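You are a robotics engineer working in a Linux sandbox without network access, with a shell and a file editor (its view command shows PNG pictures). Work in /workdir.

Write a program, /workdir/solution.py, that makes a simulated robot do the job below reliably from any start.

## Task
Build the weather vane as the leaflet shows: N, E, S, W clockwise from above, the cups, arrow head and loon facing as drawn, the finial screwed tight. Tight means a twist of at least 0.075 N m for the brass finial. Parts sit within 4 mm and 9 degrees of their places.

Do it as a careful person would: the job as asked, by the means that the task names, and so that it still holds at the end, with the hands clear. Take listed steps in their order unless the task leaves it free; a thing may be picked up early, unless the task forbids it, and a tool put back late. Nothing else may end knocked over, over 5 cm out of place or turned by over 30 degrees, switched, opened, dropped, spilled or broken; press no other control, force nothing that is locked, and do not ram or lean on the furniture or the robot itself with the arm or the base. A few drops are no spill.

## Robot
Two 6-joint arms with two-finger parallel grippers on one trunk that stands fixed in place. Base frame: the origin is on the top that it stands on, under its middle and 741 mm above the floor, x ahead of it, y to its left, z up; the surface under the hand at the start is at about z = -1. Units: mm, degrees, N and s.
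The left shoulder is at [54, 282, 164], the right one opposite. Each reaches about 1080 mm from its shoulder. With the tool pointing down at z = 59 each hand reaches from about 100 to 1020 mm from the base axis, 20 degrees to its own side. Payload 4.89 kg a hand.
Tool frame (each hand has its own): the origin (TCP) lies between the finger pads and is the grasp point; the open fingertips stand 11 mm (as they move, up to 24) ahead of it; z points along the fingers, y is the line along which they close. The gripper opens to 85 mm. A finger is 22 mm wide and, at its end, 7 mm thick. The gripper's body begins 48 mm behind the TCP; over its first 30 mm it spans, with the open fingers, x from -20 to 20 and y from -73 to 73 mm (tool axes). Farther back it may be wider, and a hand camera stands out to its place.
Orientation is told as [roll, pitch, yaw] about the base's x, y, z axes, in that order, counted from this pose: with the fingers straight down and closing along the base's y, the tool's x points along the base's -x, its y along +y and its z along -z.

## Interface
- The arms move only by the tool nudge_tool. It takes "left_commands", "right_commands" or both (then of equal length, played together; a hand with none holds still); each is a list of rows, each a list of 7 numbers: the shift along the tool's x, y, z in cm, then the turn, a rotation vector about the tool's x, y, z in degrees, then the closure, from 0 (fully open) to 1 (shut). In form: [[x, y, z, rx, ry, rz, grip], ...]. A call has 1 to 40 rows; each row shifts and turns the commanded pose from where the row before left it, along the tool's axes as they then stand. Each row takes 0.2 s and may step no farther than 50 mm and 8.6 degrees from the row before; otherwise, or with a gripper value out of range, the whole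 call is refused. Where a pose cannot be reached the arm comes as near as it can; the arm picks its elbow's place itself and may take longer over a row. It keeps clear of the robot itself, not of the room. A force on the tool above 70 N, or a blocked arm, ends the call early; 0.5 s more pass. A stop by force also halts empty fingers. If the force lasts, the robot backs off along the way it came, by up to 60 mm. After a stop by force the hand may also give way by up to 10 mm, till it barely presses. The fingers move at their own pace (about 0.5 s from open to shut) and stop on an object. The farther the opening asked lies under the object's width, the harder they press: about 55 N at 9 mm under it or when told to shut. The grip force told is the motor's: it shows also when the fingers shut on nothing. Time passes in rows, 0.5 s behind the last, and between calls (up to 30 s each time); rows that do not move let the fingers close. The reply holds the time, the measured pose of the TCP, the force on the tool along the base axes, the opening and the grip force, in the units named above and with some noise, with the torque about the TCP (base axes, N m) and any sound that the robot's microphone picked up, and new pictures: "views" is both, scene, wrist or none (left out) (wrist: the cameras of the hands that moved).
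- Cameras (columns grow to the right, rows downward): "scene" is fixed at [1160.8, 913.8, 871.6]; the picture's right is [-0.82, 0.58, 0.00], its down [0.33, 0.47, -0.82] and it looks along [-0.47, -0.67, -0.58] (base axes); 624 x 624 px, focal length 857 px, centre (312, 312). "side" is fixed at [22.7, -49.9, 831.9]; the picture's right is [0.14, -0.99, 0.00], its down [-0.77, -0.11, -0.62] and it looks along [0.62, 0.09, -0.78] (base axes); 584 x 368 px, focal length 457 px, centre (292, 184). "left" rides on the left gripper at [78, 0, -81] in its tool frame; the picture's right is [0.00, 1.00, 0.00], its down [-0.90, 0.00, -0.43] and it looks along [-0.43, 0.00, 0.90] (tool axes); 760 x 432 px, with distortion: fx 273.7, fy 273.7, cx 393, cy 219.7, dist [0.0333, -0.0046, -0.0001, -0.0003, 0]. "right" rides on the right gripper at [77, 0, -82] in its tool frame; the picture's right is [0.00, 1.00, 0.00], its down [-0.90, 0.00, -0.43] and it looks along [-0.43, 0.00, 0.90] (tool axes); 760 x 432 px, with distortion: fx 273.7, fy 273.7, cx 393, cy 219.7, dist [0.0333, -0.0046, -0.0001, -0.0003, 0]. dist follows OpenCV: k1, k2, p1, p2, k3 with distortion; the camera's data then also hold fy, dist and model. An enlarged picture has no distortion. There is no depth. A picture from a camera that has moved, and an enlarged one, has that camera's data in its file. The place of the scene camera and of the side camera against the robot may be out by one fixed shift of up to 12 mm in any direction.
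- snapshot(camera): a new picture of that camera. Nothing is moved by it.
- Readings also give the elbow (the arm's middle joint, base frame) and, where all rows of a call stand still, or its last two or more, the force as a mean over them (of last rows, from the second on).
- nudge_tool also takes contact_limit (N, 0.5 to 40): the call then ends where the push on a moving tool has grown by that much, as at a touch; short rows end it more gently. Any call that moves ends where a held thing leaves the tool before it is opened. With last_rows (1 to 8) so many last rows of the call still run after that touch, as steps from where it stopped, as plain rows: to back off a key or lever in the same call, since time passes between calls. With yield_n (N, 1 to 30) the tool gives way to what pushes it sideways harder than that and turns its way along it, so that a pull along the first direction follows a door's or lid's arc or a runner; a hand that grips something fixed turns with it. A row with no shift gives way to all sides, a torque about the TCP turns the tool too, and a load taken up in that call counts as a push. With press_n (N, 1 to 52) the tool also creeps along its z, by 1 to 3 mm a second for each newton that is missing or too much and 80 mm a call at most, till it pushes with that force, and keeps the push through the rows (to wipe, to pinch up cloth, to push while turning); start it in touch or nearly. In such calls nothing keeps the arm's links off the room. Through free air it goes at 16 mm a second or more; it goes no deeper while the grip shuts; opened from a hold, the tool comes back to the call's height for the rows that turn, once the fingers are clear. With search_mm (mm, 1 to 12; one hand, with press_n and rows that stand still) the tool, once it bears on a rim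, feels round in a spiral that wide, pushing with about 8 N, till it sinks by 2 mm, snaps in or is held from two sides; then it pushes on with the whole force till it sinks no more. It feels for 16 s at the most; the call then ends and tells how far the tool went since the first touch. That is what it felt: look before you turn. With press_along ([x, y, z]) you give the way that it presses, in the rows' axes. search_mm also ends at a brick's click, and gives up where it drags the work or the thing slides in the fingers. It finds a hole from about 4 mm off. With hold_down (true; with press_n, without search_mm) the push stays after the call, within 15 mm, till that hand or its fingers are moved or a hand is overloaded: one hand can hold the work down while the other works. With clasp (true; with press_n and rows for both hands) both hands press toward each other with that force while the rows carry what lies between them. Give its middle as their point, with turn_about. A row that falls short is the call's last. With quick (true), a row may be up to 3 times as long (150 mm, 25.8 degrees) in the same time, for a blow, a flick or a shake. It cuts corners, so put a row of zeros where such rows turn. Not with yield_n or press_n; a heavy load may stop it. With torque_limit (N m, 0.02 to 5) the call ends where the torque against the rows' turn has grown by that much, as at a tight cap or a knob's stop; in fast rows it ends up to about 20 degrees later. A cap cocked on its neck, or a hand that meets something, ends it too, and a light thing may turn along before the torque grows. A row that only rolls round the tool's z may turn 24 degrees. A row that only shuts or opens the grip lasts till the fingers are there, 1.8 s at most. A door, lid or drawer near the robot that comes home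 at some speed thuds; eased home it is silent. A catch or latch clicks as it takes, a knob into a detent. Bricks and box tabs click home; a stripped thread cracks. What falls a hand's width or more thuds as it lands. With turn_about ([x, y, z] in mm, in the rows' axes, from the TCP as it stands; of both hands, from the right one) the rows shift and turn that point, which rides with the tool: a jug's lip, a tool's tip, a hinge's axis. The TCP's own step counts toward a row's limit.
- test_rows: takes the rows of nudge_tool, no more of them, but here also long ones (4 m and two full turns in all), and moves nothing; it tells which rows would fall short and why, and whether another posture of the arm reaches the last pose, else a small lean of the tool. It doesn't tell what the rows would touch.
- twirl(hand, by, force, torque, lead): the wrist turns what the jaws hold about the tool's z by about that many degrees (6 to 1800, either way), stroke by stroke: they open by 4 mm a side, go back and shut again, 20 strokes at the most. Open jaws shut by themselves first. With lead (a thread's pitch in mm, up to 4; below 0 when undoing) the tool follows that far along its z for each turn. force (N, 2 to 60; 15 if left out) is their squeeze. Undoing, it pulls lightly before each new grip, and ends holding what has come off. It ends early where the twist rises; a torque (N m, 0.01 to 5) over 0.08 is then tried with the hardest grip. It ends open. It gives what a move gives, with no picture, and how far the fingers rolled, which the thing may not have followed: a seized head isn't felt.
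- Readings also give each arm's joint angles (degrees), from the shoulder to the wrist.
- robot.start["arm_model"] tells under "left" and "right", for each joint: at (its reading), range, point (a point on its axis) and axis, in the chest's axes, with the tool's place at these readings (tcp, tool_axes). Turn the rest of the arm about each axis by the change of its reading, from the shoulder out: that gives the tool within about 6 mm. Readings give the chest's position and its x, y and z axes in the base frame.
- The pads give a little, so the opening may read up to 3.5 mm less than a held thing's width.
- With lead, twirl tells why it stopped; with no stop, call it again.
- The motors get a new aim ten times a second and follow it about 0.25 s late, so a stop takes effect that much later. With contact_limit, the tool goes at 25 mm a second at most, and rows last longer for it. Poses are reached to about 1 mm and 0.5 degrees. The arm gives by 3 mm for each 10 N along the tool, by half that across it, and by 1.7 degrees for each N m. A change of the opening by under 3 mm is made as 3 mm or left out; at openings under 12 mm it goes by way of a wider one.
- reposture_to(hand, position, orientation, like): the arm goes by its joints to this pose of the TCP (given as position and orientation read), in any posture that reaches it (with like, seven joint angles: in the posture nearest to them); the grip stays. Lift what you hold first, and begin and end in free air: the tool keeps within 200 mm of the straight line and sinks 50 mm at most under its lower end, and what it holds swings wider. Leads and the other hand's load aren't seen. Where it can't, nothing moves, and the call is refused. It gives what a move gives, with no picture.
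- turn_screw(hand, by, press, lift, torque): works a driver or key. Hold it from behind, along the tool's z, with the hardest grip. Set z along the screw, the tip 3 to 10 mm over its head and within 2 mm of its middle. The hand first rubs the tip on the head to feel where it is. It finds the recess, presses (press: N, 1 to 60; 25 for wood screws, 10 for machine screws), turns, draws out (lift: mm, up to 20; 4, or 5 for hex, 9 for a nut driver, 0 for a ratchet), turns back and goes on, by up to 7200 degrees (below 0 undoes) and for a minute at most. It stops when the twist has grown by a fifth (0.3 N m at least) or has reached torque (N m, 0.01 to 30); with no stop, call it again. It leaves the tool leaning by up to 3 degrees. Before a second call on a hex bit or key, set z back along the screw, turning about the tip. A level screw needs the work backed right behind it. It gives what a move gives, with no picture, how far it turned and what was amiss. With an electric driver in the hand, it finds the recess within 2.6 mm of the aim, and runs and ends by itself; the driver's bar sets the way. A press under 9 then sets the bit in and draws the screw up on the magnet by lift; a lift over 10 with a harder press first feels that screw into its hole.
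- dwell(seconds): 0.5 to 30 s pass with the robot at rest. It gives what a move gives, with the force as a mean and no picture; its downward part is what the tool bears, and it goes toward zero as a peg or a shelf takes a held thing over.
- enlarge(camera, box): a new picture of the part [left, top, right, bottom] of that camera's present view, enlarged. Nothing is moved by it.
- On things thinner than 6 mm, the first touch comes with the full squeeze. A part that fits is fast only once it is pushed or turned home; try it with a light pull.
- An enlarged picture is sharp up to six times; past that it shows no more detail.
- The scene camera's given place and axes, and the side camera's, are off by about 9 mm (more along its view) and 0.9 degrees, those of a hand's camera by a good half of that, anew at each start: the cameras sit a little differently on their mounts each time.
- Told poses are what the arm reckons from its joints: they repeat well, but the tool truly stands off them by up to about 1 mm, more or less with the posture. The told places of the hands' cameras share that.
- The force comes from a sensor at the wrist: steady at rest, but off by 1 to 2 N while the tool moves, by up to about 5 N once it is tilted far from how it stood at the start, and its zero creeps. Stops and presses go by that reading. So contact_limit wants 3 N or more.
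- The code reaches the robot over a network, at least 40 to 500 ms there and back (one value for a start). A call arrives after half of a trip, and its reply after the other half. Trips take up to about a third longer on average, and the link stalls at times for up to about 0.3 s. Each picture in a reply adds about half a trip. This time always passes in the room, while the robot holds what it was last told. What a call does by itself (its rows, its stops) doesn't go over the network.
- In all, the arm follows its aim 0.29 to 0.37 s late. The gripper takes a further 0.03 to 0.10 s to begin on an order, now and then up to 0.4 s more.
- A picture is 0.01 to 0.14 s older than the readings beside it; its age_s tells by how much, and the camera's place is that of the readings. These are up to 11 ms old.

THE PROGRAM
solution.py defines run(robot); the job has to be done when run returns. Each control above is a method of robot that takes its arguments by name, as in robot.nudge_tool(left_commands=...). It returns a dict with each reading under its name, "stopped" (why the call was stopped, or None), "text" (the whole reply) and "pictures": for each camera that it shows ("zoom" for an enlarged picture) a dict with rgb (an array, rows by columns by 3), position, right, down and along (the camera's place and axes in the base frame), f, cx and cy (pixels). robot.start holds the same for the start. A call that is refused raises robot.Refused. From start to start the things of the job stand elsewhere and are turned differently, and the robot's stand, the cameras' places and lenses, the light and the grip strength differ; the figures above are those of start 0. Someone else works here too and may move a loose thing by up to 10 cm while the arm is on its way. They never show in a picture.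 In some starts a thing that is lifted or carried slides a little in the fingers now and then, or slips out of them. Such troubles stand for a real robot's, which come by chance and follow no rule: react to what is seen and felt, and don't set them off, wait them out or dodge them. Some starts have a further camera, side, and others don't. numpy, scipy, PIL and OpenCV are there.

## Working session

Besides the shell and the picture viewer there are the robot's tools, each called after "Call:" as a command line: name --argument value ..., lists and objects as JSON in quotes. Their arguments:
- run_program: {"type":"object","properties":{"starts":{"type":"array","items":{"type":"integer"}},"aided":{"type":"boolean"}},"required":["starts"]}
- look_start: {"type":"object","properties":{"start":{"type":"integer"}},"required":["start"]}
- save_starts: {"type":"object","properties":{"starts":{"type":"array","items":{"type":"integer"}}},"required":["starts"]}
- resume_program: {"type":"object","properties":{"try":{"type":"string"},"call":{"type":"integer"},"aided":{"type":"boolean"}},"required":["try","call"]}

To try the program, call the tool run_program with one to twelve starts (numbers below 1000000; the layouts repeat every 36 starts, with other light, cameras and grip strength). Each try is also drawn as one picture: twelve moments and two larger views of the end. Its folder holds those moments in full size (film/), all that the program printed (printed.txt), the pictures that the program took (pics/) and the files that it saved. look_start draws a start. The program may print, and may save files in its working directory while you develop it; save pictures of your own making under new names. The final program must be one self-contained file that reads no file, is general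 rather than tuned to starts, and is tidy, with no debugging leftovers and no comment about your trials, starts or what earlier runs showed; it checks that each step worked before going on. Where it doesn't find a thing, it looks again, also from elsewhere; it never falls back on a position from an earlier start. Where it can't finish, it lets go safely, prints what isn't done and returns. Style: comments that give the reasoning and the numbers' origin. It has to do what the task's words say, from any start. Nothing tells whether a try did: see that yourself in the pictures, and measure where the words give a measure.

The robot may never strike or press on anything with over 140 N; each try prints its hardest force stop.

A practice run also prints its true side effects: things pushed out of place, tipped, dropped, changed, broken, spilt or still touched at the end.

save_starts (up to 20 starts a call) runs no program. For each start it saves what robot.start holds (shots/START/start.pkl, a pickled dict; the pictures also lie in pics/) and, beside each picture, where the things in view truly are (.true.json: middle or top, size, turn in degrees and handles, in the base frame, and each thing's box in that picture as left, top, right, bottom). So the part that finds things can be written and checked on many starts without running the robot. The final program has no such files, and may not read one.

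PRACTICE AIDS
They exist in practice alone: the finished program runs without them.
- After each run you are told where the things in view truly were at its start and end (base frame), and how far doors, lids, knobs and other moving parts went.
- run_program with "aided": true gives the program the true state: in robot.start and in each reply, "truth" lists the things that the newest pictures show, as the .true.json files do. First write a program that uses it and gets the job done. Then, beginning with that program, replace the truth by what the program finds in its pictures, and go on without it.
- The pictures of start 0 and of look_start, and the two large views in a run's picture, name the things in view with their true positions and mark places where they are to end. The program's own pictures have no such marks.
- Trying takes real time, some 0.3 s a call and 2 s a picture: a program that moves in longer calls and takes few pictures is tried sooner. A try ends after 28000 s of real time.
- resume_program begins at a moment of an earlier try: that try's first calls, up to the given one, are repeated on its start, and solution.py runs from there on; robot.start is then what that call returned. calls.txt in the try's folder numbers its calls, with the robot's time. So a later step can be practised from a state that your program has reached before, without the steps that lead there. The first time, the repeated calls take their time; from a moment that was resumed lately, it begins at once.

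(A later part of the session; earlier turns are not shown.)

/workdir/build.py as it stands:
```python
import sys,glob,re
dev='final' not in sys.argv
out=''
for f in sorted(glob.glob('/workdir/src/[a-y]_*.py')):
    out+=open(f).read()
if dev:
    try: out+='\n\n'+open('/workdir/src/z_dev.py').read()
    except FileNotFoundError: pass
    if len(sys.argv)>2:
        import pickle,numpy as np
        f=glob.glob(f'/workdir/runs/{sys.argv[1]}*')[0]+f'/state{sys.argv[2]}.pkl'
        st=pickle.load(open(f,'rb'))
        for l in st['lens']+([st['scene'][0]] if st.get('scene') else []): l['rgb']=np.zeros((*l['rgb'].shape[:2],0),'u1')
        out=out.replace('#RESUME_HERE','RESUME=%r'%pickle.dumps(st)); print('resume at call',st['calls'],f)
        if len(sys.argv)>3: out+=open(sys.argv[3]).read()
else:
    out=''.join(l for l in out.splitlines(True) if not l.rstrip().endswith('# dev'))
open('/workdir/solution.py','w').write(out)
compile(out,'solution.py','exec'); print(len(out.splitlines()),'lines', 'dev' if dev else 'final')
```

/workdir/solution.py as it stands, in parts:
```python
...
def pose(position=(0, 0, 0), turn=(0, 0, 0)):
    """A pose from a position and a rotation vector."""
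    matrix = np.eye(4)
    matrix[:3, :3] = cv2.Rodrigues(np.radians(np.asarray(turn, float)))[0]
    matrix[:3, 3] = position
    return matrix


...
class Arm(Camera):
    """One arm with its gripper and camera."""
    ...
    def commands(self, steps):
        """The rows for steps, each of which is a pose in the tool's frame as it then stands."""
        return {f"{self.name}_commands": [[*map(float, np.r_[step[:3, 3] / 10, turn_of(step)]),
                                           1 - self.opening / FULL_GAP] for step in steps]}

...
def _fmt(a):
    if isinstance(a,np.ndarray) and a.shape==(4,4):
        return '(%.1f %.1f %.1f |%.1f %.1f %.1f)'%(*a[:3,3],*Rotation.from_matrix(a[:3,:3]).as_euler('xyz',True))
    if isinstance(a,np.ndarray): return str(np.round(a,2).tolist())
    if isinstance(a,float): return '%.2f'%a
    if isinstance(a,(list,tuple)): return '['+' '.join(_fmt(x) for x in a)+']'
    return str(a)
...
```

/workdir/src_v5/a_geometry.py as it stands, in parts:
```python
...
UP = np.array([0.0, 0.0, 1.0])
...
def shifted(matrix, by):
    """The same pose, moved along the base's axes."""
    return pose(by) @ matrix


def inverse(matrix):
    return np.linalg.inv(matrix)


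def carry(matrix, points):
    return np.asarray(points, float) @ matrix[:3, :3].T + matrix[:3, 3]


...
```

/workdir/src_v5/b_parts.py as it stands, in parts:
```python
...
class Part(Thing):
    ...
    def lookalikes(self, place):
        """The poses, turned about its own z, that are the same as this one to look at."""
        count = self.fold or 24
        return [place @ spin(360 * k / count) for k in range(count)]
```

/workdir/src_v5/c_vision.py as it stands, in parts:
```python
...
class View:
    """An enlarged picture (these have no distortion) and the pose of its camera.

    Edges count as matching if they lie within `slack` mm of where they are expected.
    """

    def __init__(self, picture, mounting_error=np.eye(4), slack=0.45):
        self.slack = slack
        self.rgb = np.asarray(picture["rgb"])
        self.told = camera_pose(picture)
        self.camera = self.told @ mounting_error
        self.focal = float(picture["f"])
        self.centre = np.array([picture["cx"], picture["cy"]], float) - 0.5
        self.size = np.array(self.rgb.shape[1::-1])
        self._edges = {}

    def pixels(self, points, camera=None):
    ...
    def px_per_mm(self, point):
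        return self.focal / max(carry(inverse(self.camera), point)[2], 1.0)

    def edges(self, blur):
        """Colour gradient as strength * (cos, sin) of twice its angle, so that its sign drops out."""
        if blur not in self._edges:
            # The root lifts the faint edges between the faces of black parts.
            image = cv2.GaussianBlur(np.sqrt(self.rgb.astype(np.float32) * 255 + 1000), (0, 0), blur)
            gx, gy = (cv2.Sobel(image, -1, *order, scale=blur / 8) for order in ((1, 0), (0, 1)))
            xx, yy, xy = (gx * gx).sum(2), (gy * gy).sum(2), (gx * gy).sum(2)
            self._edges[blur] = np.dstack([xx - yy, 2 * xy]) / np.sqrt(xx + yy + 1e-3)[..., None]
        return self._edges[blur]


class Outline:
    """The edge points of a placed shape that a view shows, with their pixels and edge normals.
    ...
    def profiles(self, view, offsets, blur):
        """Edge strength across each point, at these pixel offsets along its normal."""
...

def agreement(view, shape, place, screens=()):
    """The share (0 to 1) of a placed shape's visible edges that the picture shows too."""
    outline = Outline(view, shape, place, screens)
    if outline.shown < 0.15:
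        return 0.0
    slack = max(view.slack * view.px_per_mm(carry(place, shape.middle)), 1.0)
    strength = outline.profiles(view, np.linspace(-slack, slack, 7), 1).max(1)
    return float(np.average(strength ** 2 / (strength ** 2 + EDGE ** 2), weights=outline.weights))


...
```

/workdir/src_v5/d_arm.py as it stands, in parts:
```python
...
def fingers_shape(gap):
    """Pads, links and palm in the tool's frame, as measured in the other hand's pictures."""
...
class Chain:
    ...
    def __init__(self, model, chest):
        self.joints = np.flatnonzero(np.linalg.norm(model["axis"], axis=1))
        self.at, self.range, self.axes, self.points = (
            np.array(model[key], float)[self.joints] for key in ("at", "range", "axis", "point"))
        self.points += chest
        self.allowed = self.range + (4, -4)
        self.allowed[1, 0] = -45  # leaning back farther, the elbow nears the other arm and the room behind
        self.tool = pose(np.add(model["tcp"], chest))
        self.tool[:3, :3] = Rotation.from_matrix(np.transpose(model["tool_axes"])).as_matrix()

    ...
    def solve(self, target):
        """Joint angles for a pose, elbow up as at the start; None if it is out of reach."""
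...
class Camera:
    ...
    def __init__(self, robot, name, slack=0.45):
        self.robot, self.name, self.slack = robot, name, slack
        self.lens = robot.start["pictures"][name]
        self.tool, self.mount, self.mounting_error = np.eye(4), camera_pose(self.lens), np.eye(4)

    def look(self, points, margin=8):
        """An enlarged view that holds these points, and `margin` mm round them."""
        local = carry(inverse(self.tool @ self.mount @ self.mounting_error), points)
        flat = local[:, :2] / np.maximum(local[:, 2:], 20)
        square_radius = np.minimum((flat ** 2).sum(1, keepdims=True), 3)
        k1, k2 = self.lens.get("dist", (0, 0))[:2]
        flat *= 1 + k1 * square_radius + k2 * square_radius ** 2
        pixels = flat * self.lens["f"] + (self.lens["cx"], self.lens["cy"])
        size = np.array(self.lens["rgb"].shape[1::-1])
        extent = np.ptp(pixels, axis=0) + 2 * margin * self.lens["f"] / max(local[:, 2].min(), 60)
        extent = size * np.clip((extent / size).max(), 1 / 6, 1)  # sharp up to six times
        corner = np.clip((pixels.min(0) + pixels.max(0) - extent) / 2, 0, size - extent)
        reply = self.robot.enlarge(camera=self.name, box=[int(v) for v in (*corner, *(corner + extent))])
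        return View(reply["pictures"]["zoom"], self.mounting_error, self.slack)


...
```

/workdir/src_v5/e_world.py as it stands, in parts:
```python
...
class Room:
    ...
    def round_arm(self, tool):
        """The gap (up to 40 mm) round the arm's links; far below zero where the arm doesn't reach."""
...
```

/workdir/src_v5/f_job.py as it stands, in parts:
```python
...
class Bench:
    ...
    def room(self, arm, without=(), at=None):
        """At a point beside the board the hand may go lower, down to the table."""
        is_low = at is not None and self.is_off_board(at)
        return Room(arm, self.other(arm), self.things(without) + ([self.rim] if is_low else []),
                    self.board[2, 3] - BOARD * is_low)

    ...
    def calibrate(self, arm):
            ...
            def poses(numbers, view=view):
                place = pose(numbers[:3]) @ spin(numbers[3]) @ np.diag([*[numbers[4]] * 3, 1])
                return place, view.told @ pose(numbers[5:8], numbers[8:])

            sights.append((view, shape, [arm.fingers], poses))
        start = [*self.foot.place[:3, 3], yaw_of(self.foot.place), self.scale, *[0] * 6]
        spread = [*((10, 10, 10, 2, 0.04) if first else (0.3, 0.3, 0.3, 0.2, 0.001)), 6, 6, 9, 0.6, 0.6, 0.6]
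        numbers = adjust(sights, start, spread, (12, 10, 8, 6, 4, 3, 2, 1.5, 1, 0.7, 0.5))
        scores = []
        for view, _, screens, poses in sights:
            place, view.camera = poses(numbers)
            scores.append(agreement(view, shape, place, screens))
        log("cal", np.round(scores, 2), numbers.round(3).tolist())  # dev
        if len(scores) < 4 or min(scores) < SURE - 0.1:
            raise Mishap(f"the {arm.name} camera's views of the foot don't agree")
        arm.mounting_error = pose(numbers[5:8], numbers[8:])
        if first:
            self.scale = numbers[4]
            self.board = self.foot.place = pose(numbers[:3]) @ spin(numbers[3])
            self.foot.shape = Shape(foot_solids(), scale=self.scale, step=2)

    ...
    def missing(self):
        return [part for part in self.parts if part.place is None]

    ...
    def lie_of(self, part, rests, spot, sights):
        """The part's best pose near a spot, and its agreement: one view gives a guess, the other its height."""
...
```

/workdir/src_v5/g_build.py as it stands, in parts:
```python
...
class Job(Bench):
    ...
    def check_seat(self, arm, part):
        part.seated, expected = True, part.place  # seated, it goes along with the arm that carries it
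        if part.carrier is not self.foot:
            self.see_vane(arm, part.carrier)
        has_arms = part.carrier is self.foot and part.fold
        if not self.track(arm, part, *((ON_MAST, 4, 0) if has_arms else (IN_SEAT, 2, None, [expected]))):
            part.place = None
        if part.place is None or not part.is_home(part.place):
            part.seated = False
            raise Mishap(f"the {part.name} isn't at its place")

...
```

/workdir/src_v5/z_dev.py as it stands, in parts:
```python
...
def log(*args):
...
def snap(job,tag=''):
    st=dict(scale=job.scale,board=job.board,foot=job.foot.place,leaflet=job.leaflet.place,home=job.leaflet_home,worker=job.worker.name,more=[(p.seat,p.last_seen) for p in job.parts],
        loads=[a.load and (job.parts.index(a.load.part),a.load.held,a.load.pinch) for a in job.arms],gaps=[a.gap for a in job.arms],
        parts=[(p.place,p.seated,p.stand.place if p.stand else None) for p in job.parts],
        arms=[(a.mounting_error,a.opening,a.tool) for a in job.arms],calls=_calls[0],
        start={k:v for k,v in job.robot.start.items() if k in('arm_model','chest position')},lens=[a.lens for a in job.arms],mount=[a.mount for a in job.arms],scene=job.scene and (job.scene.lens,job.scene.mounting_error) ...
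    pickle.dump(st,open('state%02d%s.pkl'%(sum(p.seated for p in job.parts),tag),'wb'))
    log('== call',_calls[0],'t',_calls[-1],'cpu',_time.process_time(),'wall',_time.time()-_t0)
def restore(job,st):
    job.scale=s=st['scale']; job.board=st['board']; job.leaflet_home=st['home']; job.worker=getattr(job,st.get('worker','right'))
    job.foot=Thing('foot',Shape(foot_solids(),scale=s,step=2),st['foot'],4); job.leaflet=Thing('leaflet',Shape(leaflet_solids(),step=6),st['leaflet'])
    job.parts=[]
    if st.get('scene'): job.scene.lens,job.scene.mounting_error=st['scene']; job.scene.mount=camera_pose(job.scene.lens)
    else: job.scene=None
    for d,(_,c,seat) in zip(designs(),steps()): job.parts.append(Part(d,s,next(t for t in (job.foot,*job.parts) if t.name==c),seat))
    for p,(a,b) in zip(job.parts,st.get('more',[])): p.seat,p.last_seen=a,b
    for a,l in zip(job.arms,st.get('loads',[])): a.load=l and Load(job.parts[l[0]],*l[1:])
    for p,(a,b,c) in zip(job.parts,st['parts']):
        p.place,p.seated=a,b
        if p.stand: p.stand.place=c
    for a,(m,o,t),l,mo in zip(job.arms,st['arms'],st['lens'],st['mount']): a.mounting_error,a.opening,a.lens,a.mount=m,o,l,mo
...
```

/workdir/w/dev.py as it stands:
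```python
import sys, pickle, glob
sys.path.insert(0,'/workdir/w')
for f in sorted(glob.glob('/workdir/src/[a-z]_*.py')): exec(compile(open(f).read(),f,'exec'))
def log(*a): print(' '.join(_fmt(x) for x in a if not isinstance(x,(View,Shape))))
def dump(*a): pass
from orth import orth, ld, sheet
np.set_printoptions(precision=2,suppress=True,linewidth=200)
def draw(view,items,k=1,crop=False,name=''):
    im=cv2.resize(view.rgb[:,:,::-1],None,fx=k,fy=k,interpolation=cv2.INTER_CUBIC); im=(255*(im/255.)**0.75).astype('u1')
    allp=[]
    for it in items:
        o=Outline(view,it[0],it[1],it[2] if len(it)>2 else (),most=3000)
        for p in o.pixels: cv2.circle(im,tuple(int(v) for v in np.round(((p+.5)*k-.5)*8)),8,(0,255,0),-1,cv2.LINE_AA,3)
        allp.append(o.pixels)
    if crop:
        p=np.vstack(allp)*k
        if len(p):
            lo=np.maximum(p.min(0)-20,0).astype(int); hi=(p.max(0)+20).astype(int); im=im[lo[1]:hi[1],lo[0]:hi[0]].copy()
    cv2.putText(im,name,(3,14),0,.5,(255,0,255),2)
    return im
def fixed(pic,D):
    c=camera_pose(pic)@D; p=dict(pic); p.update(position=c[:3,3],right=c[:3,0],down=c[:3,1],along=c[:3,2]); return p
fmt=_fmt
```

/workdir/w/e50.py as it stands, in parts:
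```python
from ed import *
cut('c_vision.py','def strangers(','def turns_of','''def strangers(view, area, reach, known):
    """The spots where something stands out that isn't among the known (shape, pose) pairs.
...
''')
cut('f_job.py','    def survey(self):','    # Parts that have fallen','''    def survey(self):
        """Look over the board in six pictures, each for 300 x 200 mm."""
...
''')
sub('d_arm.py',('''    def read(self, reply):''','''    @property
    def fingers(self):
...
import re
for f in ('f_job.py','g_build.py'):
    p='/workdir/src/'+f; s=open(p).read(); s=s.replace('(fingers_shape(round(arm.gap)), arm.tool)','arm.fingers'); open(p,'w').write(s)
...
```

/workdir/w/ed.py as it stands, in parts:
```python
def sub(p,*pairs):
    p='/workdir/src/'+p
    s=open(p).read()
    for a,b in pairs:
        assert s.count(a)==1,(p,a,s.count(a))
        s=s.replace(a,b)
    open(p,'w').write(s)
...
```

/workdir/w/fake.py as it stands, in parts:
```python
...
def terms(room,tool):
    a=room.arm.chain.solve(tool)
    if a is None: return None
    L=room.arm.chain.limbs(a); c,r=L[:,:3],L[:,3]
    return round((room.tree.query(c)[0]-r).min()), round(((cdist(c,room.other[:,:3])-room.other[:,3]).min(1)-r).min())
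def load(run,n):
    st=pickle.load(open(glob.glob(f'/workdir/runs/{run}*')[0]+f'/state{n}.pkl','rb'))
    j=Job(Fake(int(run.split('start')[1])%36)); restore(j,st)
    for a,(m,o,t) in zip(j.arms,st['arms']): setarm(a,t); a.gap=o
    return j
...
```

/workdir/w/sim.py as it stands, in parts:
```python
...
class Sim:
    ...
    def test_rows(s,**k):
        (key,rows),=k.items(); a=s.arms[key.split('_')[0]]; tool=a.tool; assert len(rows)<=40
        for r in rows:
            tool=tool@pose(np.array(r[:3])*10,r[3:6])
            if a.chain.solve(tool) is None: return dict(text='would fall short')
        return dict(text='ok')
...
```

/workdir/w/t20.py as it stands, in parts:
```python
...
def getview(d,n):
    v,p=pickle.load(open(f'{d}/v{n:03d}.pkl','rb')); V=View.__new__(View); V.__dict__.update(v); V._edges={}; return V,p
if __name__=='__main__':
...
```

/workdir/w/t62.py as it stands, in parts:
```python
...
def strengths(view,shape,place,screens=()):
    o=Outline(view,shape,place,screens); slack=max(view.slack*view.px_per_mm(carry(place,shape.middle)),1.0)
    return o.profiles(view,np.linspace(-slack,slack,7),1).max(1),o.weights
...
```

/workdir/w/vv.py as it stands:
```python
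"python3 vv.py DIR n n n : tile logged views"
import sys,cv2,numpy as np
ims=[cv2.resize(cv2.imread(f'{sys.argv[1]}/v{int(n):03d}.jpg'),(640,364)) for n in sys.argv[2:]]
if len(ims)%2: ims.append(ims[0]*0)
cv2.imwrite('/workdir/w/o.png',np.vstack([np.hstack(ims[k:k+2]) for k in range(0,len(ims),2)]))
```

```bash
cd /workdir/runs; echo "### 212"; grep -n "!!" 027_start212/log.txt | cut -c1-150;  sed -n '/^plan sleeve/,/^plan rotor/p' 027_start212/log.txt | cut -c1-140 | uniq -w 50; echo "### 222";  sed -n '/^plan large/,/^plan cross/p' 027_start222/log.txt | cut -c1-140 | uniq -w 50; echo "### 215";  sed -n '/^plan cross/,/^plan N/p' 027_start215/log.txt | cut -c1-140 | uniq -w 50;
```

```text
### 212
105:!! the right arm was stopped: stopped in row 1 (right hand): the held thing left the tool; the commanded pose is now the measured one
107:!! lost at (-348.4 -75.4 48.0 |-0.1 0.1 0.1)
116:!! the right arm was stopped: stopped in row 1 (right hand): the held thing left the tool; the commanded pose is now the measured one
118:!! lost at (-351.6 -74.9 46.1 |0.1 -0.3 0.8)
158:  free 0.66 0.86 (-1.3 1.4 -2.9 |-1.6 -0.2 -5.5) !! slid #74
164:!! the sleeve caught 130 mm over its place
175:!! the sleeve caught 130 mm over its place
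179:  free 0.82 0.90 (0.9 -0.6 -0.3 |1.6 0.0 3.3) !! slid #80
254:  free 0.69 0.92 (0.8 -0.5 2.5 |1.1 0.0 0.8) !! slid #114
264:!! sound heard thud
266:!! the left arm was stopped: stopped in row 7 (left hand): the held thing left the tool; the commanded pose is now the measured one
268:!! lost at (95.7 -33.4 179.6 |-0.3 0.2 0.6)
plan sleeve right tilts 30.00 30.01 cam 0.50 width 20.33 pinch [0.0, 0.0, 11.13]
  close 0.97 (-0.0 0.9 0.1 |0.0 -0.0 0.0) #70
  shut 18.90 20.33 (0.2 0.3 -0.2 |0.2 0.1 -0.3) [-0.5, -0.7, -1.6]
  track foot 0.94 (1.2 -0.2 -0.0 |-0.0 0.0 0.1) #71
  held 0.38 (-0.3 0.1 -0.3 |-0.0 -0.2 -0.2) 18.90 #72
  side 0.30 0.93 #73
  free 0.66 0.86 (-1.3 1.4 -2.9 |-1.6 -0.2 -5.5) !! slid #74
  free 0.86 0.89 (-1.6 0.7 -2.2 |0.4 2.3 -0.5)
   stop: touch
  down 122.47 (0.4 -0.6 130.1 |-0.0 -0.2 0.1) [-0.5, -1.0, -0.7] 18.90
   stop: touch
  down 122.47 (0.4 -0.5 130.1 |-0.0 -0.2 0.1) [-0.5, -1.1, -0.7] 18.90
!! the sleeve caught 130 mm over its place
== call 389 t 641.90 cpu 122.02 wall 1189.22
  track foot 0.92 (-0.8 0.6 -0.0 |-0.0 0.0 -0.0) #75
  held 0.80 (-0.3 -0.1 0.1 |0.1 0.1 0.4) 18.90 #76
  side 0.31 0.97 #77
  free 0.89 0.87 (0.2 -0.1 -0.4 |0.5 0.1 -1.7)
  free 0.89 0.90 (-0.0 -0.8 0.4 |2.2 2.3 4.9)
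   stop: touch
  down 122.47 (0.0 -0.4 130.0 |0.1 0.0 0.4) [0.1, -0.9, -0.9] 18.90
   stop: touch
  down 122.47 (-0.1 -0.4 130.0 |0.1 0.0 0.4) [0.3, -1.3, -0.9] 18.90
!! the sleeve caught 130 mm over its place
== call 405 t 661.20 cpu 123.82 wall 1232.96
  held 0.80 (0.0 -0.5 0.1 |0.1 0.1 0.3) 18.90 #78
  side 0.36 0.83 #79
  free 0.82 0.90 (0.9 -0.6 -0.3 |1.6 0.0 3.3) !! slid #80
  free 0.90 0.92 (0.8 -1.0 -0.1 |2.1 2.2 4.8)
  down 6.50 (-0.2 0.3 5.7 |0.2 0.3 -0.2) [0.2, -1.0, -1.8] 18.90
   stop: touch
  down -1.50 (-0.5 -0.9 2.1 |0.2 0.3 -0.2) [-0.3, -1.4, -1.3] 18.90
   stop: touch
  down -1.50 (-0.5 -0.9 2.1 |0.2 0.3 -0.2) [-0.1, -1.4, -1.1] 18.90
  seek [[-251.0, -79.0]] #81
  identify sleeve [0.98] (-250.4 -68.9 0.7 |0.0 0.2 -87.8) #82
plan sleeve right tilts 30.20 30.00 cam 0.50 width 20.33 pinch [0.0, 0.0, 11.13]
  close 0.97 (-0.1 0.3 0.0 |-0.0 0.0 -0.0) #84
  shut 18.90 20.33 (-0.3 0.1 -0.1 |-0.1 0.0 -0.3) [-0.5, -1.7, -2.0]
  track foot 0.95 (0.1 0.3 -0.0 |-0.0 0.0 -0.0) #85
  held 0.88 (0.2 0.2 -0.2 |-0.0 -0.2 -0.2) 18.90 #86
  side 0.35 0.97 #87
  free 0.92 0.92 (0.0 0.2 -0.1 |-0.2 -0.2 0.1)
  free 0.92 0.93 (0.0 0.2 -0.1 |0.2 -0.3 -0.5)
  down 122.47 (0.2 0.3 122.2 |-0.0 -0.3 0.2) [-0.8, -1.4, -2.5] 18.90
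  down 5 (-0.1 -0.8 4.9 |-0.0 -0.3 0.2) [-0.1, -1.6, -1.5] 18.90
   stop: touch
  down -1.50 (-0.2 -0.9 0.8 |-0.0 -0.3 0.2) [-0.2, -1.5, -1.1] 18.90
  track sleeve 0.91 (-0.1 -0.9 0.1 |-0.4 0.1 -0.0) #88
== call 458 t 738.80 cpu 132.42 wall 1358.61
room left -48.62 91.16
card 2.80 [-0.1, -0.8, -1.0]
leaflet 0.98 (303.9 -51.0 -0.4 |-0.0 -0.0 90.5) #89
plan rotor left tilts 30.00 30.00 cam 0.50 width 22.18 pinch [0.0, 0.0, 17.55]
### 222
plan large ball right tilts 50.00 50.00 cam 0.77 width 47.77 pinch [0.0, 0.0, 8.21]
  close 0.92 (0.0 0.9 0.0 |-0.0 0.0 -0.0) #33
  shut 44.80 47.77 (0.4 -0.1 0.3 |-0.2 -0.2 -0.2) [2.9, 2.6, 2.1]
  track foot 0.90 (0.3 -0.3 0.0 |-0.0 0.0 0.1) #34
  held 0.97 (-0.1 0.0 -0.2 |0.0 -0.1 -0.0) 44.80 #35
  side 0.79 0.97 #36
  free 0.97 0.97 (-0.4 0.0 0.1 |-0.1 -0.1 0.2)
  down 184.10 (-0.1 -0.0 183.2 |-0.1 0.1 0.0) [2.3, 1.6, 1.9] 44.80
   stop: touch
  down 5 (0.5 -0.0 22.2 |-0.2 -0.1 0.1) [-1.6, 2.4, 1.3] 43.90
   stop: touch
  down 5 (0.5 -0.0 21.7 |-0.2 -0.1 0.1) [-1.0, 1.6, -0.3] 43.90
!! the large ball caught 22 mm over its place
== call 164 t 423.70 cpu 243.60 wall 1161.70
  track foot 0.90 (0.3 0.2 0.0 |-0.0 0.0 -0.1) #37
  held 0.97 (0.0 0.2 -0.5 |0.3 0.3 3.6) 43.90 #38
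  side 0.74 0.96 #39
  free 0.97 0.97 (-0.2 0.2 -0.3 |-0.2 0.4 4.7)
  free 0.97 0.96 (-0.2 0.1 -0.3 |0.1 0.6 4.5)
  down 184.10 (-0.4 0.5 183.1 |-0.0 -0.2 -0.3) [2.1, 1.7, 1.5] 43.90
  down 5 (-0.9 0.3 4.5 |-0.1 -0.3 0.0) [2.9, 5.4, 2.6] 43.90
   stop: touch
  down -1.50 (-0.9 0.1 0.5 |-0.0 -0.0 0.0) [2.7, 3.3, 2.5] 43.90
  track large ball 0.92 (-0.9 0.2 0.2 |0.0 0.1 0.0) #40
== call 186 t 470.60 cpu 246.09 wall 1254.18
plan cross right tilts 50.00 50.00 cam 0.77 width 44.99 pinch [-7.0, 0.0, 17.17]
### 215
plan cross right tilts 50.00 50.00 cam 0.77 width 41.86 pinch [-7.0, 0.0, 17.64]
  close 0.87 (-0.3 0.9 0.0 |0.0 -0.0 -0.1) #161
  shut 42.10 41.86 (0.0 -0.3 -0.3 |-0.2 0.0 -0.2) [-2.2, -0.8, -0.7]
  track foot 0.88 (-0.5 0.1 -0.0 |-0.0 0.0 -0.1) #162
  held 0.87 (0.1 -0.8 0.0 |0.0 0.1 -0.1) 42.10 #163
  side 0.69 0.90 #164
  free 0.88 0.90 (-0.4 -0.5 -0.2 |0.5 0.1 0.6)
  free 0.88 0.89 (-0.2 -0.5 -0.3 |0.7 -0.5 0.6)
  down 135.69 (-0.2 -0.6 135.0 |-0.4 0.2 -0.3) [-0.2, -0.2, -1.7] 42.10
   stop: touch
  down 5 (0.2 -0.3 7.9 |-0.2 0.2 -0.2) [-3.1, -0.5, -1.2] 42.10
   stop: touch
  down 5 (0.2 -0.3 7.9 |0.1 0.2 -0.2) [-4.9, 0.0, 1.1] 42.10
!! the cross caught 8 mm over its place
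== call 609 t 2088.90 cpu 1563.90 wall 3656.71
  track foot 0.86 (0.1 -0.1 0.0 |-0.0 0.0 0.1) #165
  held 0.88 (-0.1 0.0 -0.3 |-0.0 0.2 -0.3) 42.10 #166
  side 0.69 0.93 #167
  free 0.90 0.91 (-0.1 0.1 -0.4 |0.9 0.2 0.6)
  free 0.90 0.91 (-0.3 0.2 -0.3 |0.7 0.7 0.5)
  down 135.69 (0.3 0.1 136.2 |-0.2 -0.0 -0.1) [-0.6, -0.5, -1.5] 42.10
  down 5 (1.3 0.9 3.9 |-0.2 -0.0 -0.1) [0.4, -1.0, -1.0] 42.10
  down -1.50 (1.1 0.6 0.7 |-0.2 -0.0 -0.1) [-1.0, -0.8, 3.0] 42.10
  track cross 0.89 (0.8 0.4 0.9 |0.1 -0.0 -0.2) #168
== call 628 t 2130.40 cpu 1566.26 wall 3702.33
plan N right tilts 0.36 0.07 cam -0.00 width 5.56 pinch [-0.0, 0.0, 11.3]
```

```bash
cd /workdir/w; cat fake.py | head -50; sed -n 290,299p ../runs/027_start218/calls.txt; ls ../runs/027_start218/*.pkl | grep state | tr '\n' ' '
```

```text
from dev import *
class Fake:
    def __init__(s,i): s.start=pickle.load(open(f'/workdir/shots/{i}/start.pkl','rb'))
def setarm(arm,tool):
    arm.tool=tool; arm.angles=arm.chain.solve(tool); assert arm.angles is not None
Lf=pickle.load(open('/workdir/w/leaf36.pkl','rb'))
def bench(i):
    b=Bench(Fake(i)); F,s,P,_=Lf[i]; b.scale=s; b.board=F
    b.foot=Thing('foot',Shape(foot_solids(),scale=s,step=2),F); b.leaflet=Thing('leaflet',Shape(leaflet_solids(),scale=s,step=6),P)
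    for a in b.arms: setarm(a,b.parking(a))
    return b
def terms(room,tool):
    a=room.arm.chain.solve(tool)
    if a is None: return None
    L=room.arm.chain.limbs(a); c,r=L[:,:3],L[:,3]
    return round((room.tree.query(c)[0]-r).min()), round(((cdist(c,room.other[:,:3])-room.other[:,3]).min(1)-r).min())
def load(run,n):
    st=pickle.load(open(glob.glob(f'/workdir/runs/{run}*')[0]+f'/state{n}.pkl','rb'))
    j=Job(Fake(int(run.split('start')[1])%36)); restore(j,st)
    for a,(m,o,t) in zip(j.arms,st['arms']): setarm(a,t); a.gap=o
    return j
def simstate(tag,n):
    st=pickle.load(open(f'/tmp/sim/{tag}/state{n}.pkl','rb'))
    j=Job(Fake(int(tag.split('_')[0]))); restore(j,st)
    for a,(m,o,t),g in zip(j.arms,st['arms'],st['gaps']): setarm(a,t); a.gap=g; a.reaches=lambda p:True
    return j
290 505.6 s enlarge
291 507.7 s nudge_tool
292 508.0 s test_rows
293 511.4 s nudge_tool
294 512.4 s nudge_tool
295 512.5 s enlarge
296 515.5 s nudge_tool
297 516.5 s nudge_tool
298 518.3 s nudge_tool
299 521.9 s dwell
../runs/027_start218/state00.pkl ../runs/027_start218/state01.pkl ../runs/027_start218/state02.pkl ../runs/027_start218/state03.pkl ../runs/027_start218/state04.pkl ../runs/027_start218/state05.pkl ../runs/027_start218/state06.pkl ../runs/027_start218/state06_298.pkl ../runs/027_start218/state06_317.pkl ../runs/027_start218/state06_336.pkl ../runs/027_start218/state06_355.pkl ../runs/027_start218/state07.pkl ../runs/027_start218/state08.pkl ../runs/027_start218/state09.pkl ../runs/027_start218/state10.pkl ../runs/027_start218/state11.pkl ../runs/027_start218/state12.pkl ../runs/027_start218/state13.pkl ../runs/027_start218/state14.pkl ../runs/027_start218/state15.pkl ../runs/027_start218/state15_657.pkl ../runs/027_start218/state15_684.pkl ../runs/027_start218/state15_697.pkl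 ../runs/027_start218/state16.pkl ../runs/027_start218/state17.pkl 
```

```bash
cd /workdir/w; cat > t64.py <<'E'
from fake import *
j=load('027_start218','06'); arm=j.right; W=j.parts[6]; arm.reaches=lambda p:True
print('leaflet',fmt(j.leaflet.place),'W',fmt(W.place)); print(arm.chain.range.T)
plan=j.plan(arm,W,W.lookalikes(W.target),W.depth); room=j.room(arm,[W]); arm.gap=18
for z in (55,20,5,0):
    t=shifted(plan.pick@plan.grasp,z*UP); print(z,fmt(t),arm.chain.solve(t),room.round_arm(t),terms(room,t))
j=load('027_start218','06_298'); print(fmt(j.right.tool),j.right.angles)
V=pickle.load(open('../runs/027_start218/v068.pkl','rb'))[0]; t=V['told']@inverse(j.right.mount); t=shifted(t,-55*UP); print(fmt(t),j.right.chain.solve(t),room.round_arm(t),terms(room,t))
E
python3 t64.py; python3 vv.py ../runs/027_start218 52 53 68
```

```text
leaflet (284.7 -1.4 1.1 |-0.0 0.0 72.8) W (276.6 -476.7 19.7 |-0.2 -0.1 75.7)
[[-170.  -95.    2.  -66. -170. -175.]
 [ 170.  112.  164.  273.  170.  175.]]
plan W right tilts 4.88 4.88 cam 0.09 width 5.87 pinch [0.0, 0.0, 11.31]
55 (276.7 -475.8 109.4 |-179.8 -4.9 -104.3) [ -45.85  -43.16  152.24  111.79   94.06 -121.6 ] 31.760906203647338 (32, 326)
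20 (276.7 -475.8 74.4 |-179.8 -4.9 -104.3) [ -45.85  -38.78  156.84  120.78   94.06 -121.6 ] 22.47438884070789 (43, 323)
5 (276.7 -475.8 59.4 |-179.8 -4.9 -104.3) [ -45.86  -36.08  158.75  125.39   94.06 -121.6 ] 18.636645070268912 (50, 322)
0 (276.7 -475.8 54.4 |-179.8 -4.9 -104.3) [ -45.86  -35.04  159.37  127.05   94.06 -121.6 ] 17.35406222027109 (53, 322)
(276.4 -475.0 109.2 |-179.7 -4.8 -104.3) [ -45.92  -43.48  152.36  111.67   93.92 -121.72]
(276.6 -476.9 54.9 |179.8 0.2 75.7) [-51.35 -36.61 158.79 122.52  90.04  52.99] 25.241387844268203 (52, 310)
```

View /workdir/runs/027_start218/film.png

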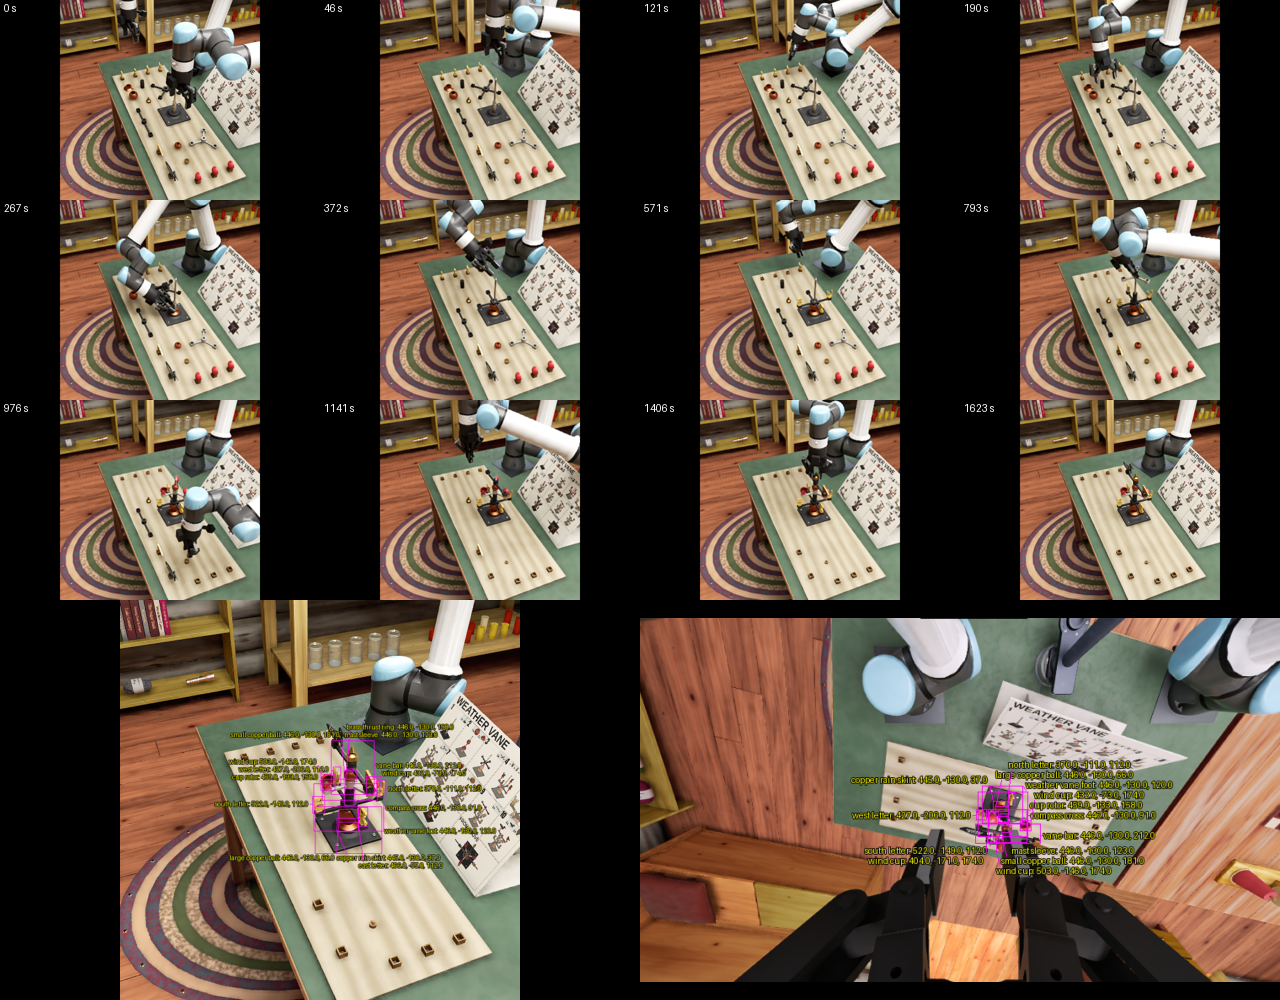

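```bash
cd /workdir; python3 build.py >/dev/null; cat >> solution.py <<'E'

def run(robot):
    arm=Arm(robot,'right')
    def P(x,y,z,*e):
        t=pose((x,y,z)); t[:3,:3]=Rotation.from_euler('xyz',e,True).as_matrix(); return t
    def ask(goal):
        mid=shifted(goal,80*UP)
        steps=[inverse(arm.tool)@mid,inverse(mid)@goal]
        arm.chain.allowed=arm.chain.range
        print(_fmt(goal),_fmt(arm.chain.solve(goal)),robot.test_rows(**arm.commands(steps))['text'][:330])
    for z in (62,58,54.4,40): ask(P(276.7,-475.8,z,-179.8,-4.9,-104.3))
    for z in (55,50,40,25): ask(P(276.6,-476.9,z,179.8,0.2,75.7))
    for z in (55,50,40): ask(P(276.6,-476.9,z,179.8,0.2,-104.3))
E
```

```text
(no output)
```

Call:
resume_program --try "027_start218" --call 1

```text
start 218: the program crashed; ended at 4 s after 0 calls; force stops 0; side effects: none; picture: runs/028_start218/film.png
truly, at the start (base frame, mm): weather vane foot middle [445.0, -131.0, 120.0], turned 76.0 degrees; copper rain skirt middle [517.0, -442.0, 16.0], turned 76.0 degrees; large copper ball middle [539.0, -356.0, 25.0], turned 76.0 degrees; compass cross middle [359.0, -311.0, 13.0], turned 121.0 degrees; mast sleeve middle [451.0, -405.0, 31.0], turned 76.0 degrees; cup rotor middle [456.0, 79.0, 17.0], turned 76.0 degrees; small copper ball middle [559.0, 42.0, 19.0], turned 76.0 degrees; brass thrust ring middle [581.0, 128.0, 18.0], turned 76.0 degrees; vane bar middle [597.0, -169.0, 17.0], turned 76.0 degrees; north letter middle [352.0, -496.0, 34.0], turned 76.0 degrees; east letter middle [504.0, -534.0, 34.0], turned 76.0 degrees; south letter middle [428.0, -515.0, 34.0], turned 76.0 degrees; west letter middle [276.0, -477.0, 34.0], turned 76.0 degrees; wind cup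 middle [465.0, 258.0, 34.0], turned 76.0 degrees; wind cup middle [536.0, 240.0, 34.0], turned 76.0 degrees; wind cup middle [607.0, 222.0, 34.0], turned 76.0 degrees
truly, at the end (base frame, mm): weather vane foot middle [445.0, -131.0, 120.0], turned 76.0 degrees; copper rain skirt middle [517.0, -442.0, 16.0], turned 76.0 degrees; large copper ball middle [539.0, -356.0, 25.0], turned 76.0 degrees; compass cross middle [359.0, -311.0, 13.0], turned 121.0 degrees; mast sleeve middle [451.0, -405.0, 31.0], turned 76.0 degrees; cup rotor middle [456.0, 79.0, 17.0], turned 76.0 degrees; small copper ball middle [559.0, 42.0, 19.0], turned 76.0 degrees; brass thrust ring middle [581.0, 128.0, 18.0], turned 76.0 degrees; vane bar middle [597.0, -169.0, 17.0], turned 76.0 degrees; north letter middle [352.0, -496.0, 34.0], turned 76.0 degrees; east letter middle [504.0, -534.0, 34.0], turned 76.0 degrees; south letter middle [428.0, -515.0, 34.0], turned 76.0 degrees; west letter middle [276.0, -477.0, 34.0], turned 76.0 degrees; wind cup middle [465.0, 258.0, 34.0], turned 76.0 degrees; wind cup middle [536.0, 240.0, 34.0], turned 76.0 degrees; wind cup middle [607.0, 222.0, 34.0], turned 76.0 degrees
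Traceback (most recent call last):
  File "solution.py", line 2173, in run
    arm=Arm(robot,'right')
  File "solution.py", line 836, in __init__
    super().__init__(robot, name)
    ~~~~~~~~~~~~~~~~^^^^^^^^^^^^^
  File "solution.py", line 813, in __init__
    self.lens = robot.start["pictures"][name]
                ~~~~~~~~~~~~~~~~~~~~~~~^^^^^^
KeyError: 'right'
```

```bash
cd /workdir; cat > w/x9.py <<'E'

def resumed(job):
    arm=job.right; robot=job.robot
    def P(x,y,z,*e):
        t=pose((x,y,z)); t[:3,:3]=Rotation.from_euler('xyz',e,True).as_matrix(); return t
    def ask(goal):
        mid=shifted(goal,80*UP)
        steps=[inverse(arm.tool)@mid,inverse(mid)@goal]
        arm.chain.allowed=arm.chain.range
        print(_fmt(goal),_fmt(arm.chain.solve(goal)),robot.test_rows(**arm.commands(steps))['text'][:260])
    for z in (62,58,54.4,40): ask(P(276.7,-475.8,z,-179.8,-4.9,-104.3))
    for z in (55,50,40,25): ask(P(276.6,-476.9,z,179.8,0.2,75.7))
    for z in (55,50,40): ask(P(276.6,-476.9,z,179.8,0.2,-104.3))
E
python3 build.py 027_start218 06 w/x9.py
```

```text
resume at call 290 /workdir/runs/027_start218/state06.pkl
2183 lines dev
```

Call:
resume_program --try "027_start218" --call 1

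```text
start 218: the program ran to its end; ended at 6 s after 11 calls; force stops 0; side effects: none; picture: runs/029_start218/film.png
truly, at the start (base frame, mm): weather vane foot middle [445.0, -131.0, 120.0], turned 76.0 degrees; copper rain skirt middle [517.0, -442.0, 16.0], turned 76.0 degrees; large copper ball middle [539.0, -356.0, 25.0], turned 76.0 degrees; compass cross middle [359.0, -311.0, 13.0], turned 121.0 degrees; mast sleeve middle [451.0, -405.0, 31.0], turned 76.0 degrees; cup rotor middle [456.0, 79.0, 17.0], turned 76.0 degrees; small copper ball middle [559.0, 42.0, 19.0], turned 76.0 degrees; brass thrust ring middle [581.0, 128.0, 18.0], turned 76.0 degrees; vane bar middle [597.0, -169.0, 17.0], turned 76.0 degrees; north letter middle [352.0, -496.0, 34.0], turned 76.0 degrees; east letter middle [504.0, -534.0, 34.0], turned 76.0 degrees; south letter middle [428.0, -515.0, 34.0], turned 76.0 degrees; west letter middle [276.0, -477.0, 34.0], turned 76.0 degrees; wind cup middle [465.0, 258.0, 34.0], turned 76.0 degrees; wind cup middle [536.0, 240.0, 34.0], turned 76.0 degrees; wind cup middle [607.0, 222.0, 34.0], turned 76.0 degrees
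truly, at the end (base frame, mm): weather vane foot middle [445.0, -131.0, 120.0], turned 76.0 degrees; copper rain skirt middle [517.0, -442.0, 16.0], turned 76.0 degrees; large copper ball middle [539.0, -356.0, 25.0], turned 76.0 degrees; compass cross middle [359.0, -311.0, 13.0], turned 121.0 degrees; mast sleeve middle [451.0, -405.0, 31.0], turned 76.0 degrees; cup rotor middle [456.0, 79.0, 17.0], turned 76.0 degrees; small copper ball middle [559.0, 42.0, 19.0], turned 76.0 degrees; brass thrust ring middle [581.0, 128.0, 18.0], turned 76.0 degrees; vane bar middle [597.0, -169.0, 17.0], turned 76.0 degrees; north letter middle [352.0, -496.0, 34.0], turned 76.0 degrees; east letter middle [504.0, -534.0, 34.0], turned 76.0 degrees; south letter middle [428.0, -515.0, 34.0], turned 76.0 degrees; west letter middle [276.0, -477.0, 34.0], turned 76.0 degrees; wind cup middle [465.0, 258.0, 34.0], turned 76.0 degrees; wind cup middle [536.0, 240.0, 34.0], turned 76.0 degrees; wind cup middle [607.0, 222.0, 34.0], turned 76.0 degrees
-475.8 40.0 |-179.8 -4.9 -104.3) [-45.93, -31.66, 161.17, 132.25, 94.06, -121.74] right hand would fall short: row 1, 2 (row 1: the arm would meet the robot's body; short by 150.0 mm and 18.0 degrees; no clear posture reaches the last pose from here; it does with the tool turned by [-13.0, -8.0, 1.0] degrees about the base axes)
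(276.6 -476.9 55.0 |179.8 0.2 75.7) [-51.43, -36.64, 158.77, 122.41, 90.04, 52.87] right hand would fall short: row 1, 2 (row 1: the arm would meet the robot's body; short by 248.0 mm and 41.0 degrees; another posture of the arm reaches the last pose)
(276.6 -476.9 50.0 |179.8 0.2 75.7) [-51.44, -35.61, 159.39, 124.07, 90.04, 52.87] right hand would fall short: row 1, 2 (row 1: the arm would meet the robot's body; short by 251.0 mm and 41.0 degrees; no clear posture reaches the last pose from here; it does with the tool turned by [4.0, 15.0, 0.0] degrees about the base axes)
(276.6 -476.9 40.0 |179.8 0.2 75.7) [-51.44, -33.31, 160.63, 127.6, 90.04, 52.86] right hand would fall short: row 1, 2 (row 1: the arm would meet the robot's body; short by 256.0 mm and 42.0 degrees; no clear posture reaches the last pose from here; it does with the tool turned by [4.0, 15.0, 0.0] degrees about the base axes)
(276.6 -476.9 25.0 |179.8 0.2 75.7) [-51.45, -29.18, 162.43, 133.53, 90.04, 52.86] right hand would fall short: row 1, 2 (row 1: the arm would meet the robot's body; short by 265.0 mm and 42.0 degrees; no clear posture reaches the last pose from here; it does with the tool turned by [4.0, 15.0, 0.0] degrees about the base axes)
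(276.6 -476.9 55.0 |179.8 0.2 -104.3) [-51.54, -36.16, 158.48, 122.04, 89.96, -127.23] right hand would fall short: row 1, 2 (row 1: the arm would meet the robot's body; short by 249.0 mm and 30.0 degrees; another posture of the arm reaches the last pose)
(276.6 -476.9 50.0 |179.8 0.2 -104.3) [-51.54, -35.14, 159.11, 123.69, 89.96, -127.24] right hand would fall short: row 1, 2 (row 1: the arm would meet the robot's body; short by 253.0 mm and 30.0 degrees; no clear posture reaches the last pose from here; it does with the tool turned by [-13.0, -8.0, 0.0] degrees about the base axes)
(276.6 -476.9 40.0 |179.8 0.2 -104.3) [-51.54, -32.87, 160.34, 127.19, 89.96, -127.24] right hand would fall short: row 1, 2 (row 1: the arm would meet the robot's body; short by 258.0 mm and 30.0 degrees; no clear posture reaches the last pose from here; it does with the tool turned by [-13.0, -8.0, 0.0] degrees about the base axes)
```

```bash
cd /workdir/w && cat > e62.py <<'E'
from ed import *
sub('c_vision.py',
('''    Edges count as matching if they lie within `slack` mm of where they are expected.
    """

    def __init__(self, picture, mounting_error=np.eye(4), slack=0.45):
        self.slack = slack
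''','''    Edges count as matching if they lie within `slack` mm of where they are expected; their
    strength is multiplied by `gain`.
    """

    def __init__(self, picture, mounting_error=np.eye(4), slack=0.45, gain=1.0):
        self.slack, self.gain = slack, gain
'''),
("scale=blur / 8)","scale=self.gain * blur / 8)"),
('''def agreement(view, shape, place, screens=()):
    """The share (0 to 1) of a placed shape's visible edges that the picture shows too."""
    outline = Outline(view, shape, place, screens)
    if outline.shown < 0.15:
        return 0.0
    slack = max(view.slack * view.px_per_mm(carry(place, shape.middle)), 1.0)
    strength = outline.profiles(view, np.linspace(-slack, slack, 7), 1).max(1)
''','''def edges_along(view, shape, place, screens):
    """A placed shape's outline, and how strong the picture's edge is at each of its points."""
    outline = Outline(view, shape, place, screens)
    slack = max(view.slack * view.px_per_mm(carry(place, shape.middle)), 1.0)
    return outline, outline.profiles(view, np.linspace(-slack, slack, 7), 1).max(1)


def agreement(view, shape, place, screens=()):
    """The share (0 to 1) of a placed shape's visible edges that the picture shows too."""
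    outline, strength = edges_along(view, shape, place, screens)
    if outline.shown < 0.15:
        return 0.0
'''))
sub('d_arm.py',
("""        self.tool = pose(np.add(model""","""        self.allowed[2, 1] = 158  # folded by a degree more, the arm meets the robot's own body
        self.tool = pose(np.add(model"""),
("self.robot, self.name, self.slack = robot, name, slack","self.robot, self.name, self.slack, self.gain = robot, name, slack, 1.0"),
("self.mounting_error, self.slack)","self.mounting_error, self.slack, self.gain)"))
sub('f_job.py',
('''        scores = []
        for view, _, screens, poses in sights:
            place, view.camera = poses(numbers)
            scores.append(agreement(view, shape, place, screens))
''','''        scores, strengths = [], []
        for view, _, screens, poses in sights:
            place, view.camera = poses(numbers)
            scores.append(agreement(view, shape, place, screens))
            strengths.extend(edges_along(view, shape, place, screens)[1])
'''),
('''        arm.mounting_error = pose(numbers[5:8], numbers[8:])
''','''        arm.mounting_error = pose(numbers[5:8], numbers[8:])
        # Dim light or a soft lens weakens all edges. In a good picture, three quarters of the foot's are over 16.
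        arm.gain = float(np.clip(arm.gain * 16 / max(np.percentile(strengths, 25), 1), 1, 2.2))
        log("gain", arm.gain)  # dev
'''))
sub('g_build.py',
('''        has_arms = part.carrier is self.foot and part.fold
''','''        expected = shifted(expected, (part.place - expected)[2, 3] * UP)  # an arm's dip is seen well, its roll less so
        has_arms = part.carrier is self.foot and part.fold
'''))
sub('z_dev.py',
("gaps=[a.gap for a in job.arms],","gaps=[a.gap for a in job.arms],gains=[a.gain for a in job.arms],"),
("    for a,l in zip(job.arms,st.get('loads',[]))","    for a,g in zip(job.arms,st.get('gains',[])): a.gain=g\n    for a,l in zip(job.arms,st.get('loads',[]))"))
E
python3 e62.py; sed -i 's/V.__dict__.update(v); V._edges={}/V.gain=1.0; V.__dict__.update(v); V._edges={}/' t20.py; cat > t65.py <<'E'
from fake import *
from t20 import getview
for n in ('06','06_317'):
    j=load('027_start218','06'); arm=j.right; W=j.parts[6]; arm.reaches=lambda p:True
    for dz in (0,-8,-16):
        W.place=shifted(W.place,-8*UP*bool(dz)); W.stand.place=shifted(W.stand.place,-8*UP*bool(dz))
        plan=j.plan(arm,W,W.lookalikes(W.target),W.depth); print(dz,arm.chain.solve(plan.pick@plan.grasp))
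    break
# the letters of start 215, with the gain
j=load('027_start215','00'); d='/workdir/runs/027_start215'
for g in (1.65,2.2):
  for a in (4,10,16,22,28,30):
    for p in j.parts:
        if p.name in (*'NESW','ring','finial'):
            p.place=None
            if p.stand: p.stand.place=None
    vs=[getview(d,a),getview(d,a+1)]; spot=vs[0][1][-1][:3,3].copy(); spot[2]=j.board[2,3]; S=[]
    for V,_ in vs: V.gain=g; S.append((V,[(fingers_shape(85),V.told@inverse(j.right.mount))]))
    print(g,a,[(p.name,round(float(j.lie_of(p,[p.laid_out],spot+(4,-5,0),S)[1]),2)) for p in j.missing()])
E
python3 t65.py
```

```text
plan W right tilts 39.88 40.13 cam 0.64 width 5.87 pinch [0.0, 0.0, 11.31]
0 [ -7.63  -7.66 157.37 144.32 129.57 -81.28]
plan W right tilts 39.88 40.13 cam 0.64 width 5.87 pinch [0.0, 0.0, 11.31]
-8 [ -7.64  -5.12 157.96 147.46 129.57 -81.29]
plan W right tilts 44.88 45.13 cam 0.71 width 5.87 pinch [0.0, 0.0, 11.31]
-16 [ -3.87   1.3  157.18 148.4  133.96 -75.37]
1.65 4 [('N', 0.83), ('E', 0.64), ('S', 0.0), ('W', 0.6), ('ring', 0.0), ('finial', 0.0)]
1.65 10 [('N', 0.57), ('E', 0.59), ('S', 0.0), ('W', 0.79), ('ring', 0.0), ('finial', 0.0)]
1.65 16 [('N', 0.62), ('E', 0.8), ('S', 0.67), ('W', 0.0), ('ring', 0.55), ('finial', 0.0)]
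1.65 22 [('N', 0.55), ('E', 0.71), ('S', 0.8), ('W', 0.0), ('ring', 0.0), ('finial', 0.0)]
1.65 28 [('N', 0.0), ('E', 0.0), ('S', 0.0), ('W', 0.0), ('ring', 0.78), ('finial', 0.9)]
1.65 30 [('N', 0.0), ('E', 0.0), ('S', 0.0), ('W', 0.0), ('ring', 0.94), ('finial', 0.74)]
2.2 4 [('N', 0.87), ('E', 0.69), ('S', 0.59), ('W', 0.64), ('ring', 0.6), ('finial', 0.0)]
2.2 10 [('N', 0.62), ('E', 0.64), ('S', 0.58), ('W', 0.83), ('ring', 0.57), ('finial', 0.0)]
2.2 16 [('N', 0.66), ('E', 0.85), ('S', 0.71), ('W', 0.0), ('ring', 0.6), ('finial', 0.0)]
2.2 22 [('N', 0.61), ('E', 0.76), ('S', 0.85), ('W', 0.0), ('ring', 0.6), ('finial', 0.56)]
2.2 28 [('N', 0.0), ('E', 0.0), ('S', 0.0), ('W', 0.0), ('ring', 0.81), ('finial', 0.92)]
2.2 30 [('N', 0.0), ('E', 0.0), ('S', 0.0), ('W', 0.0), ('ring', 0.96), ('finial', 0.79)]
```

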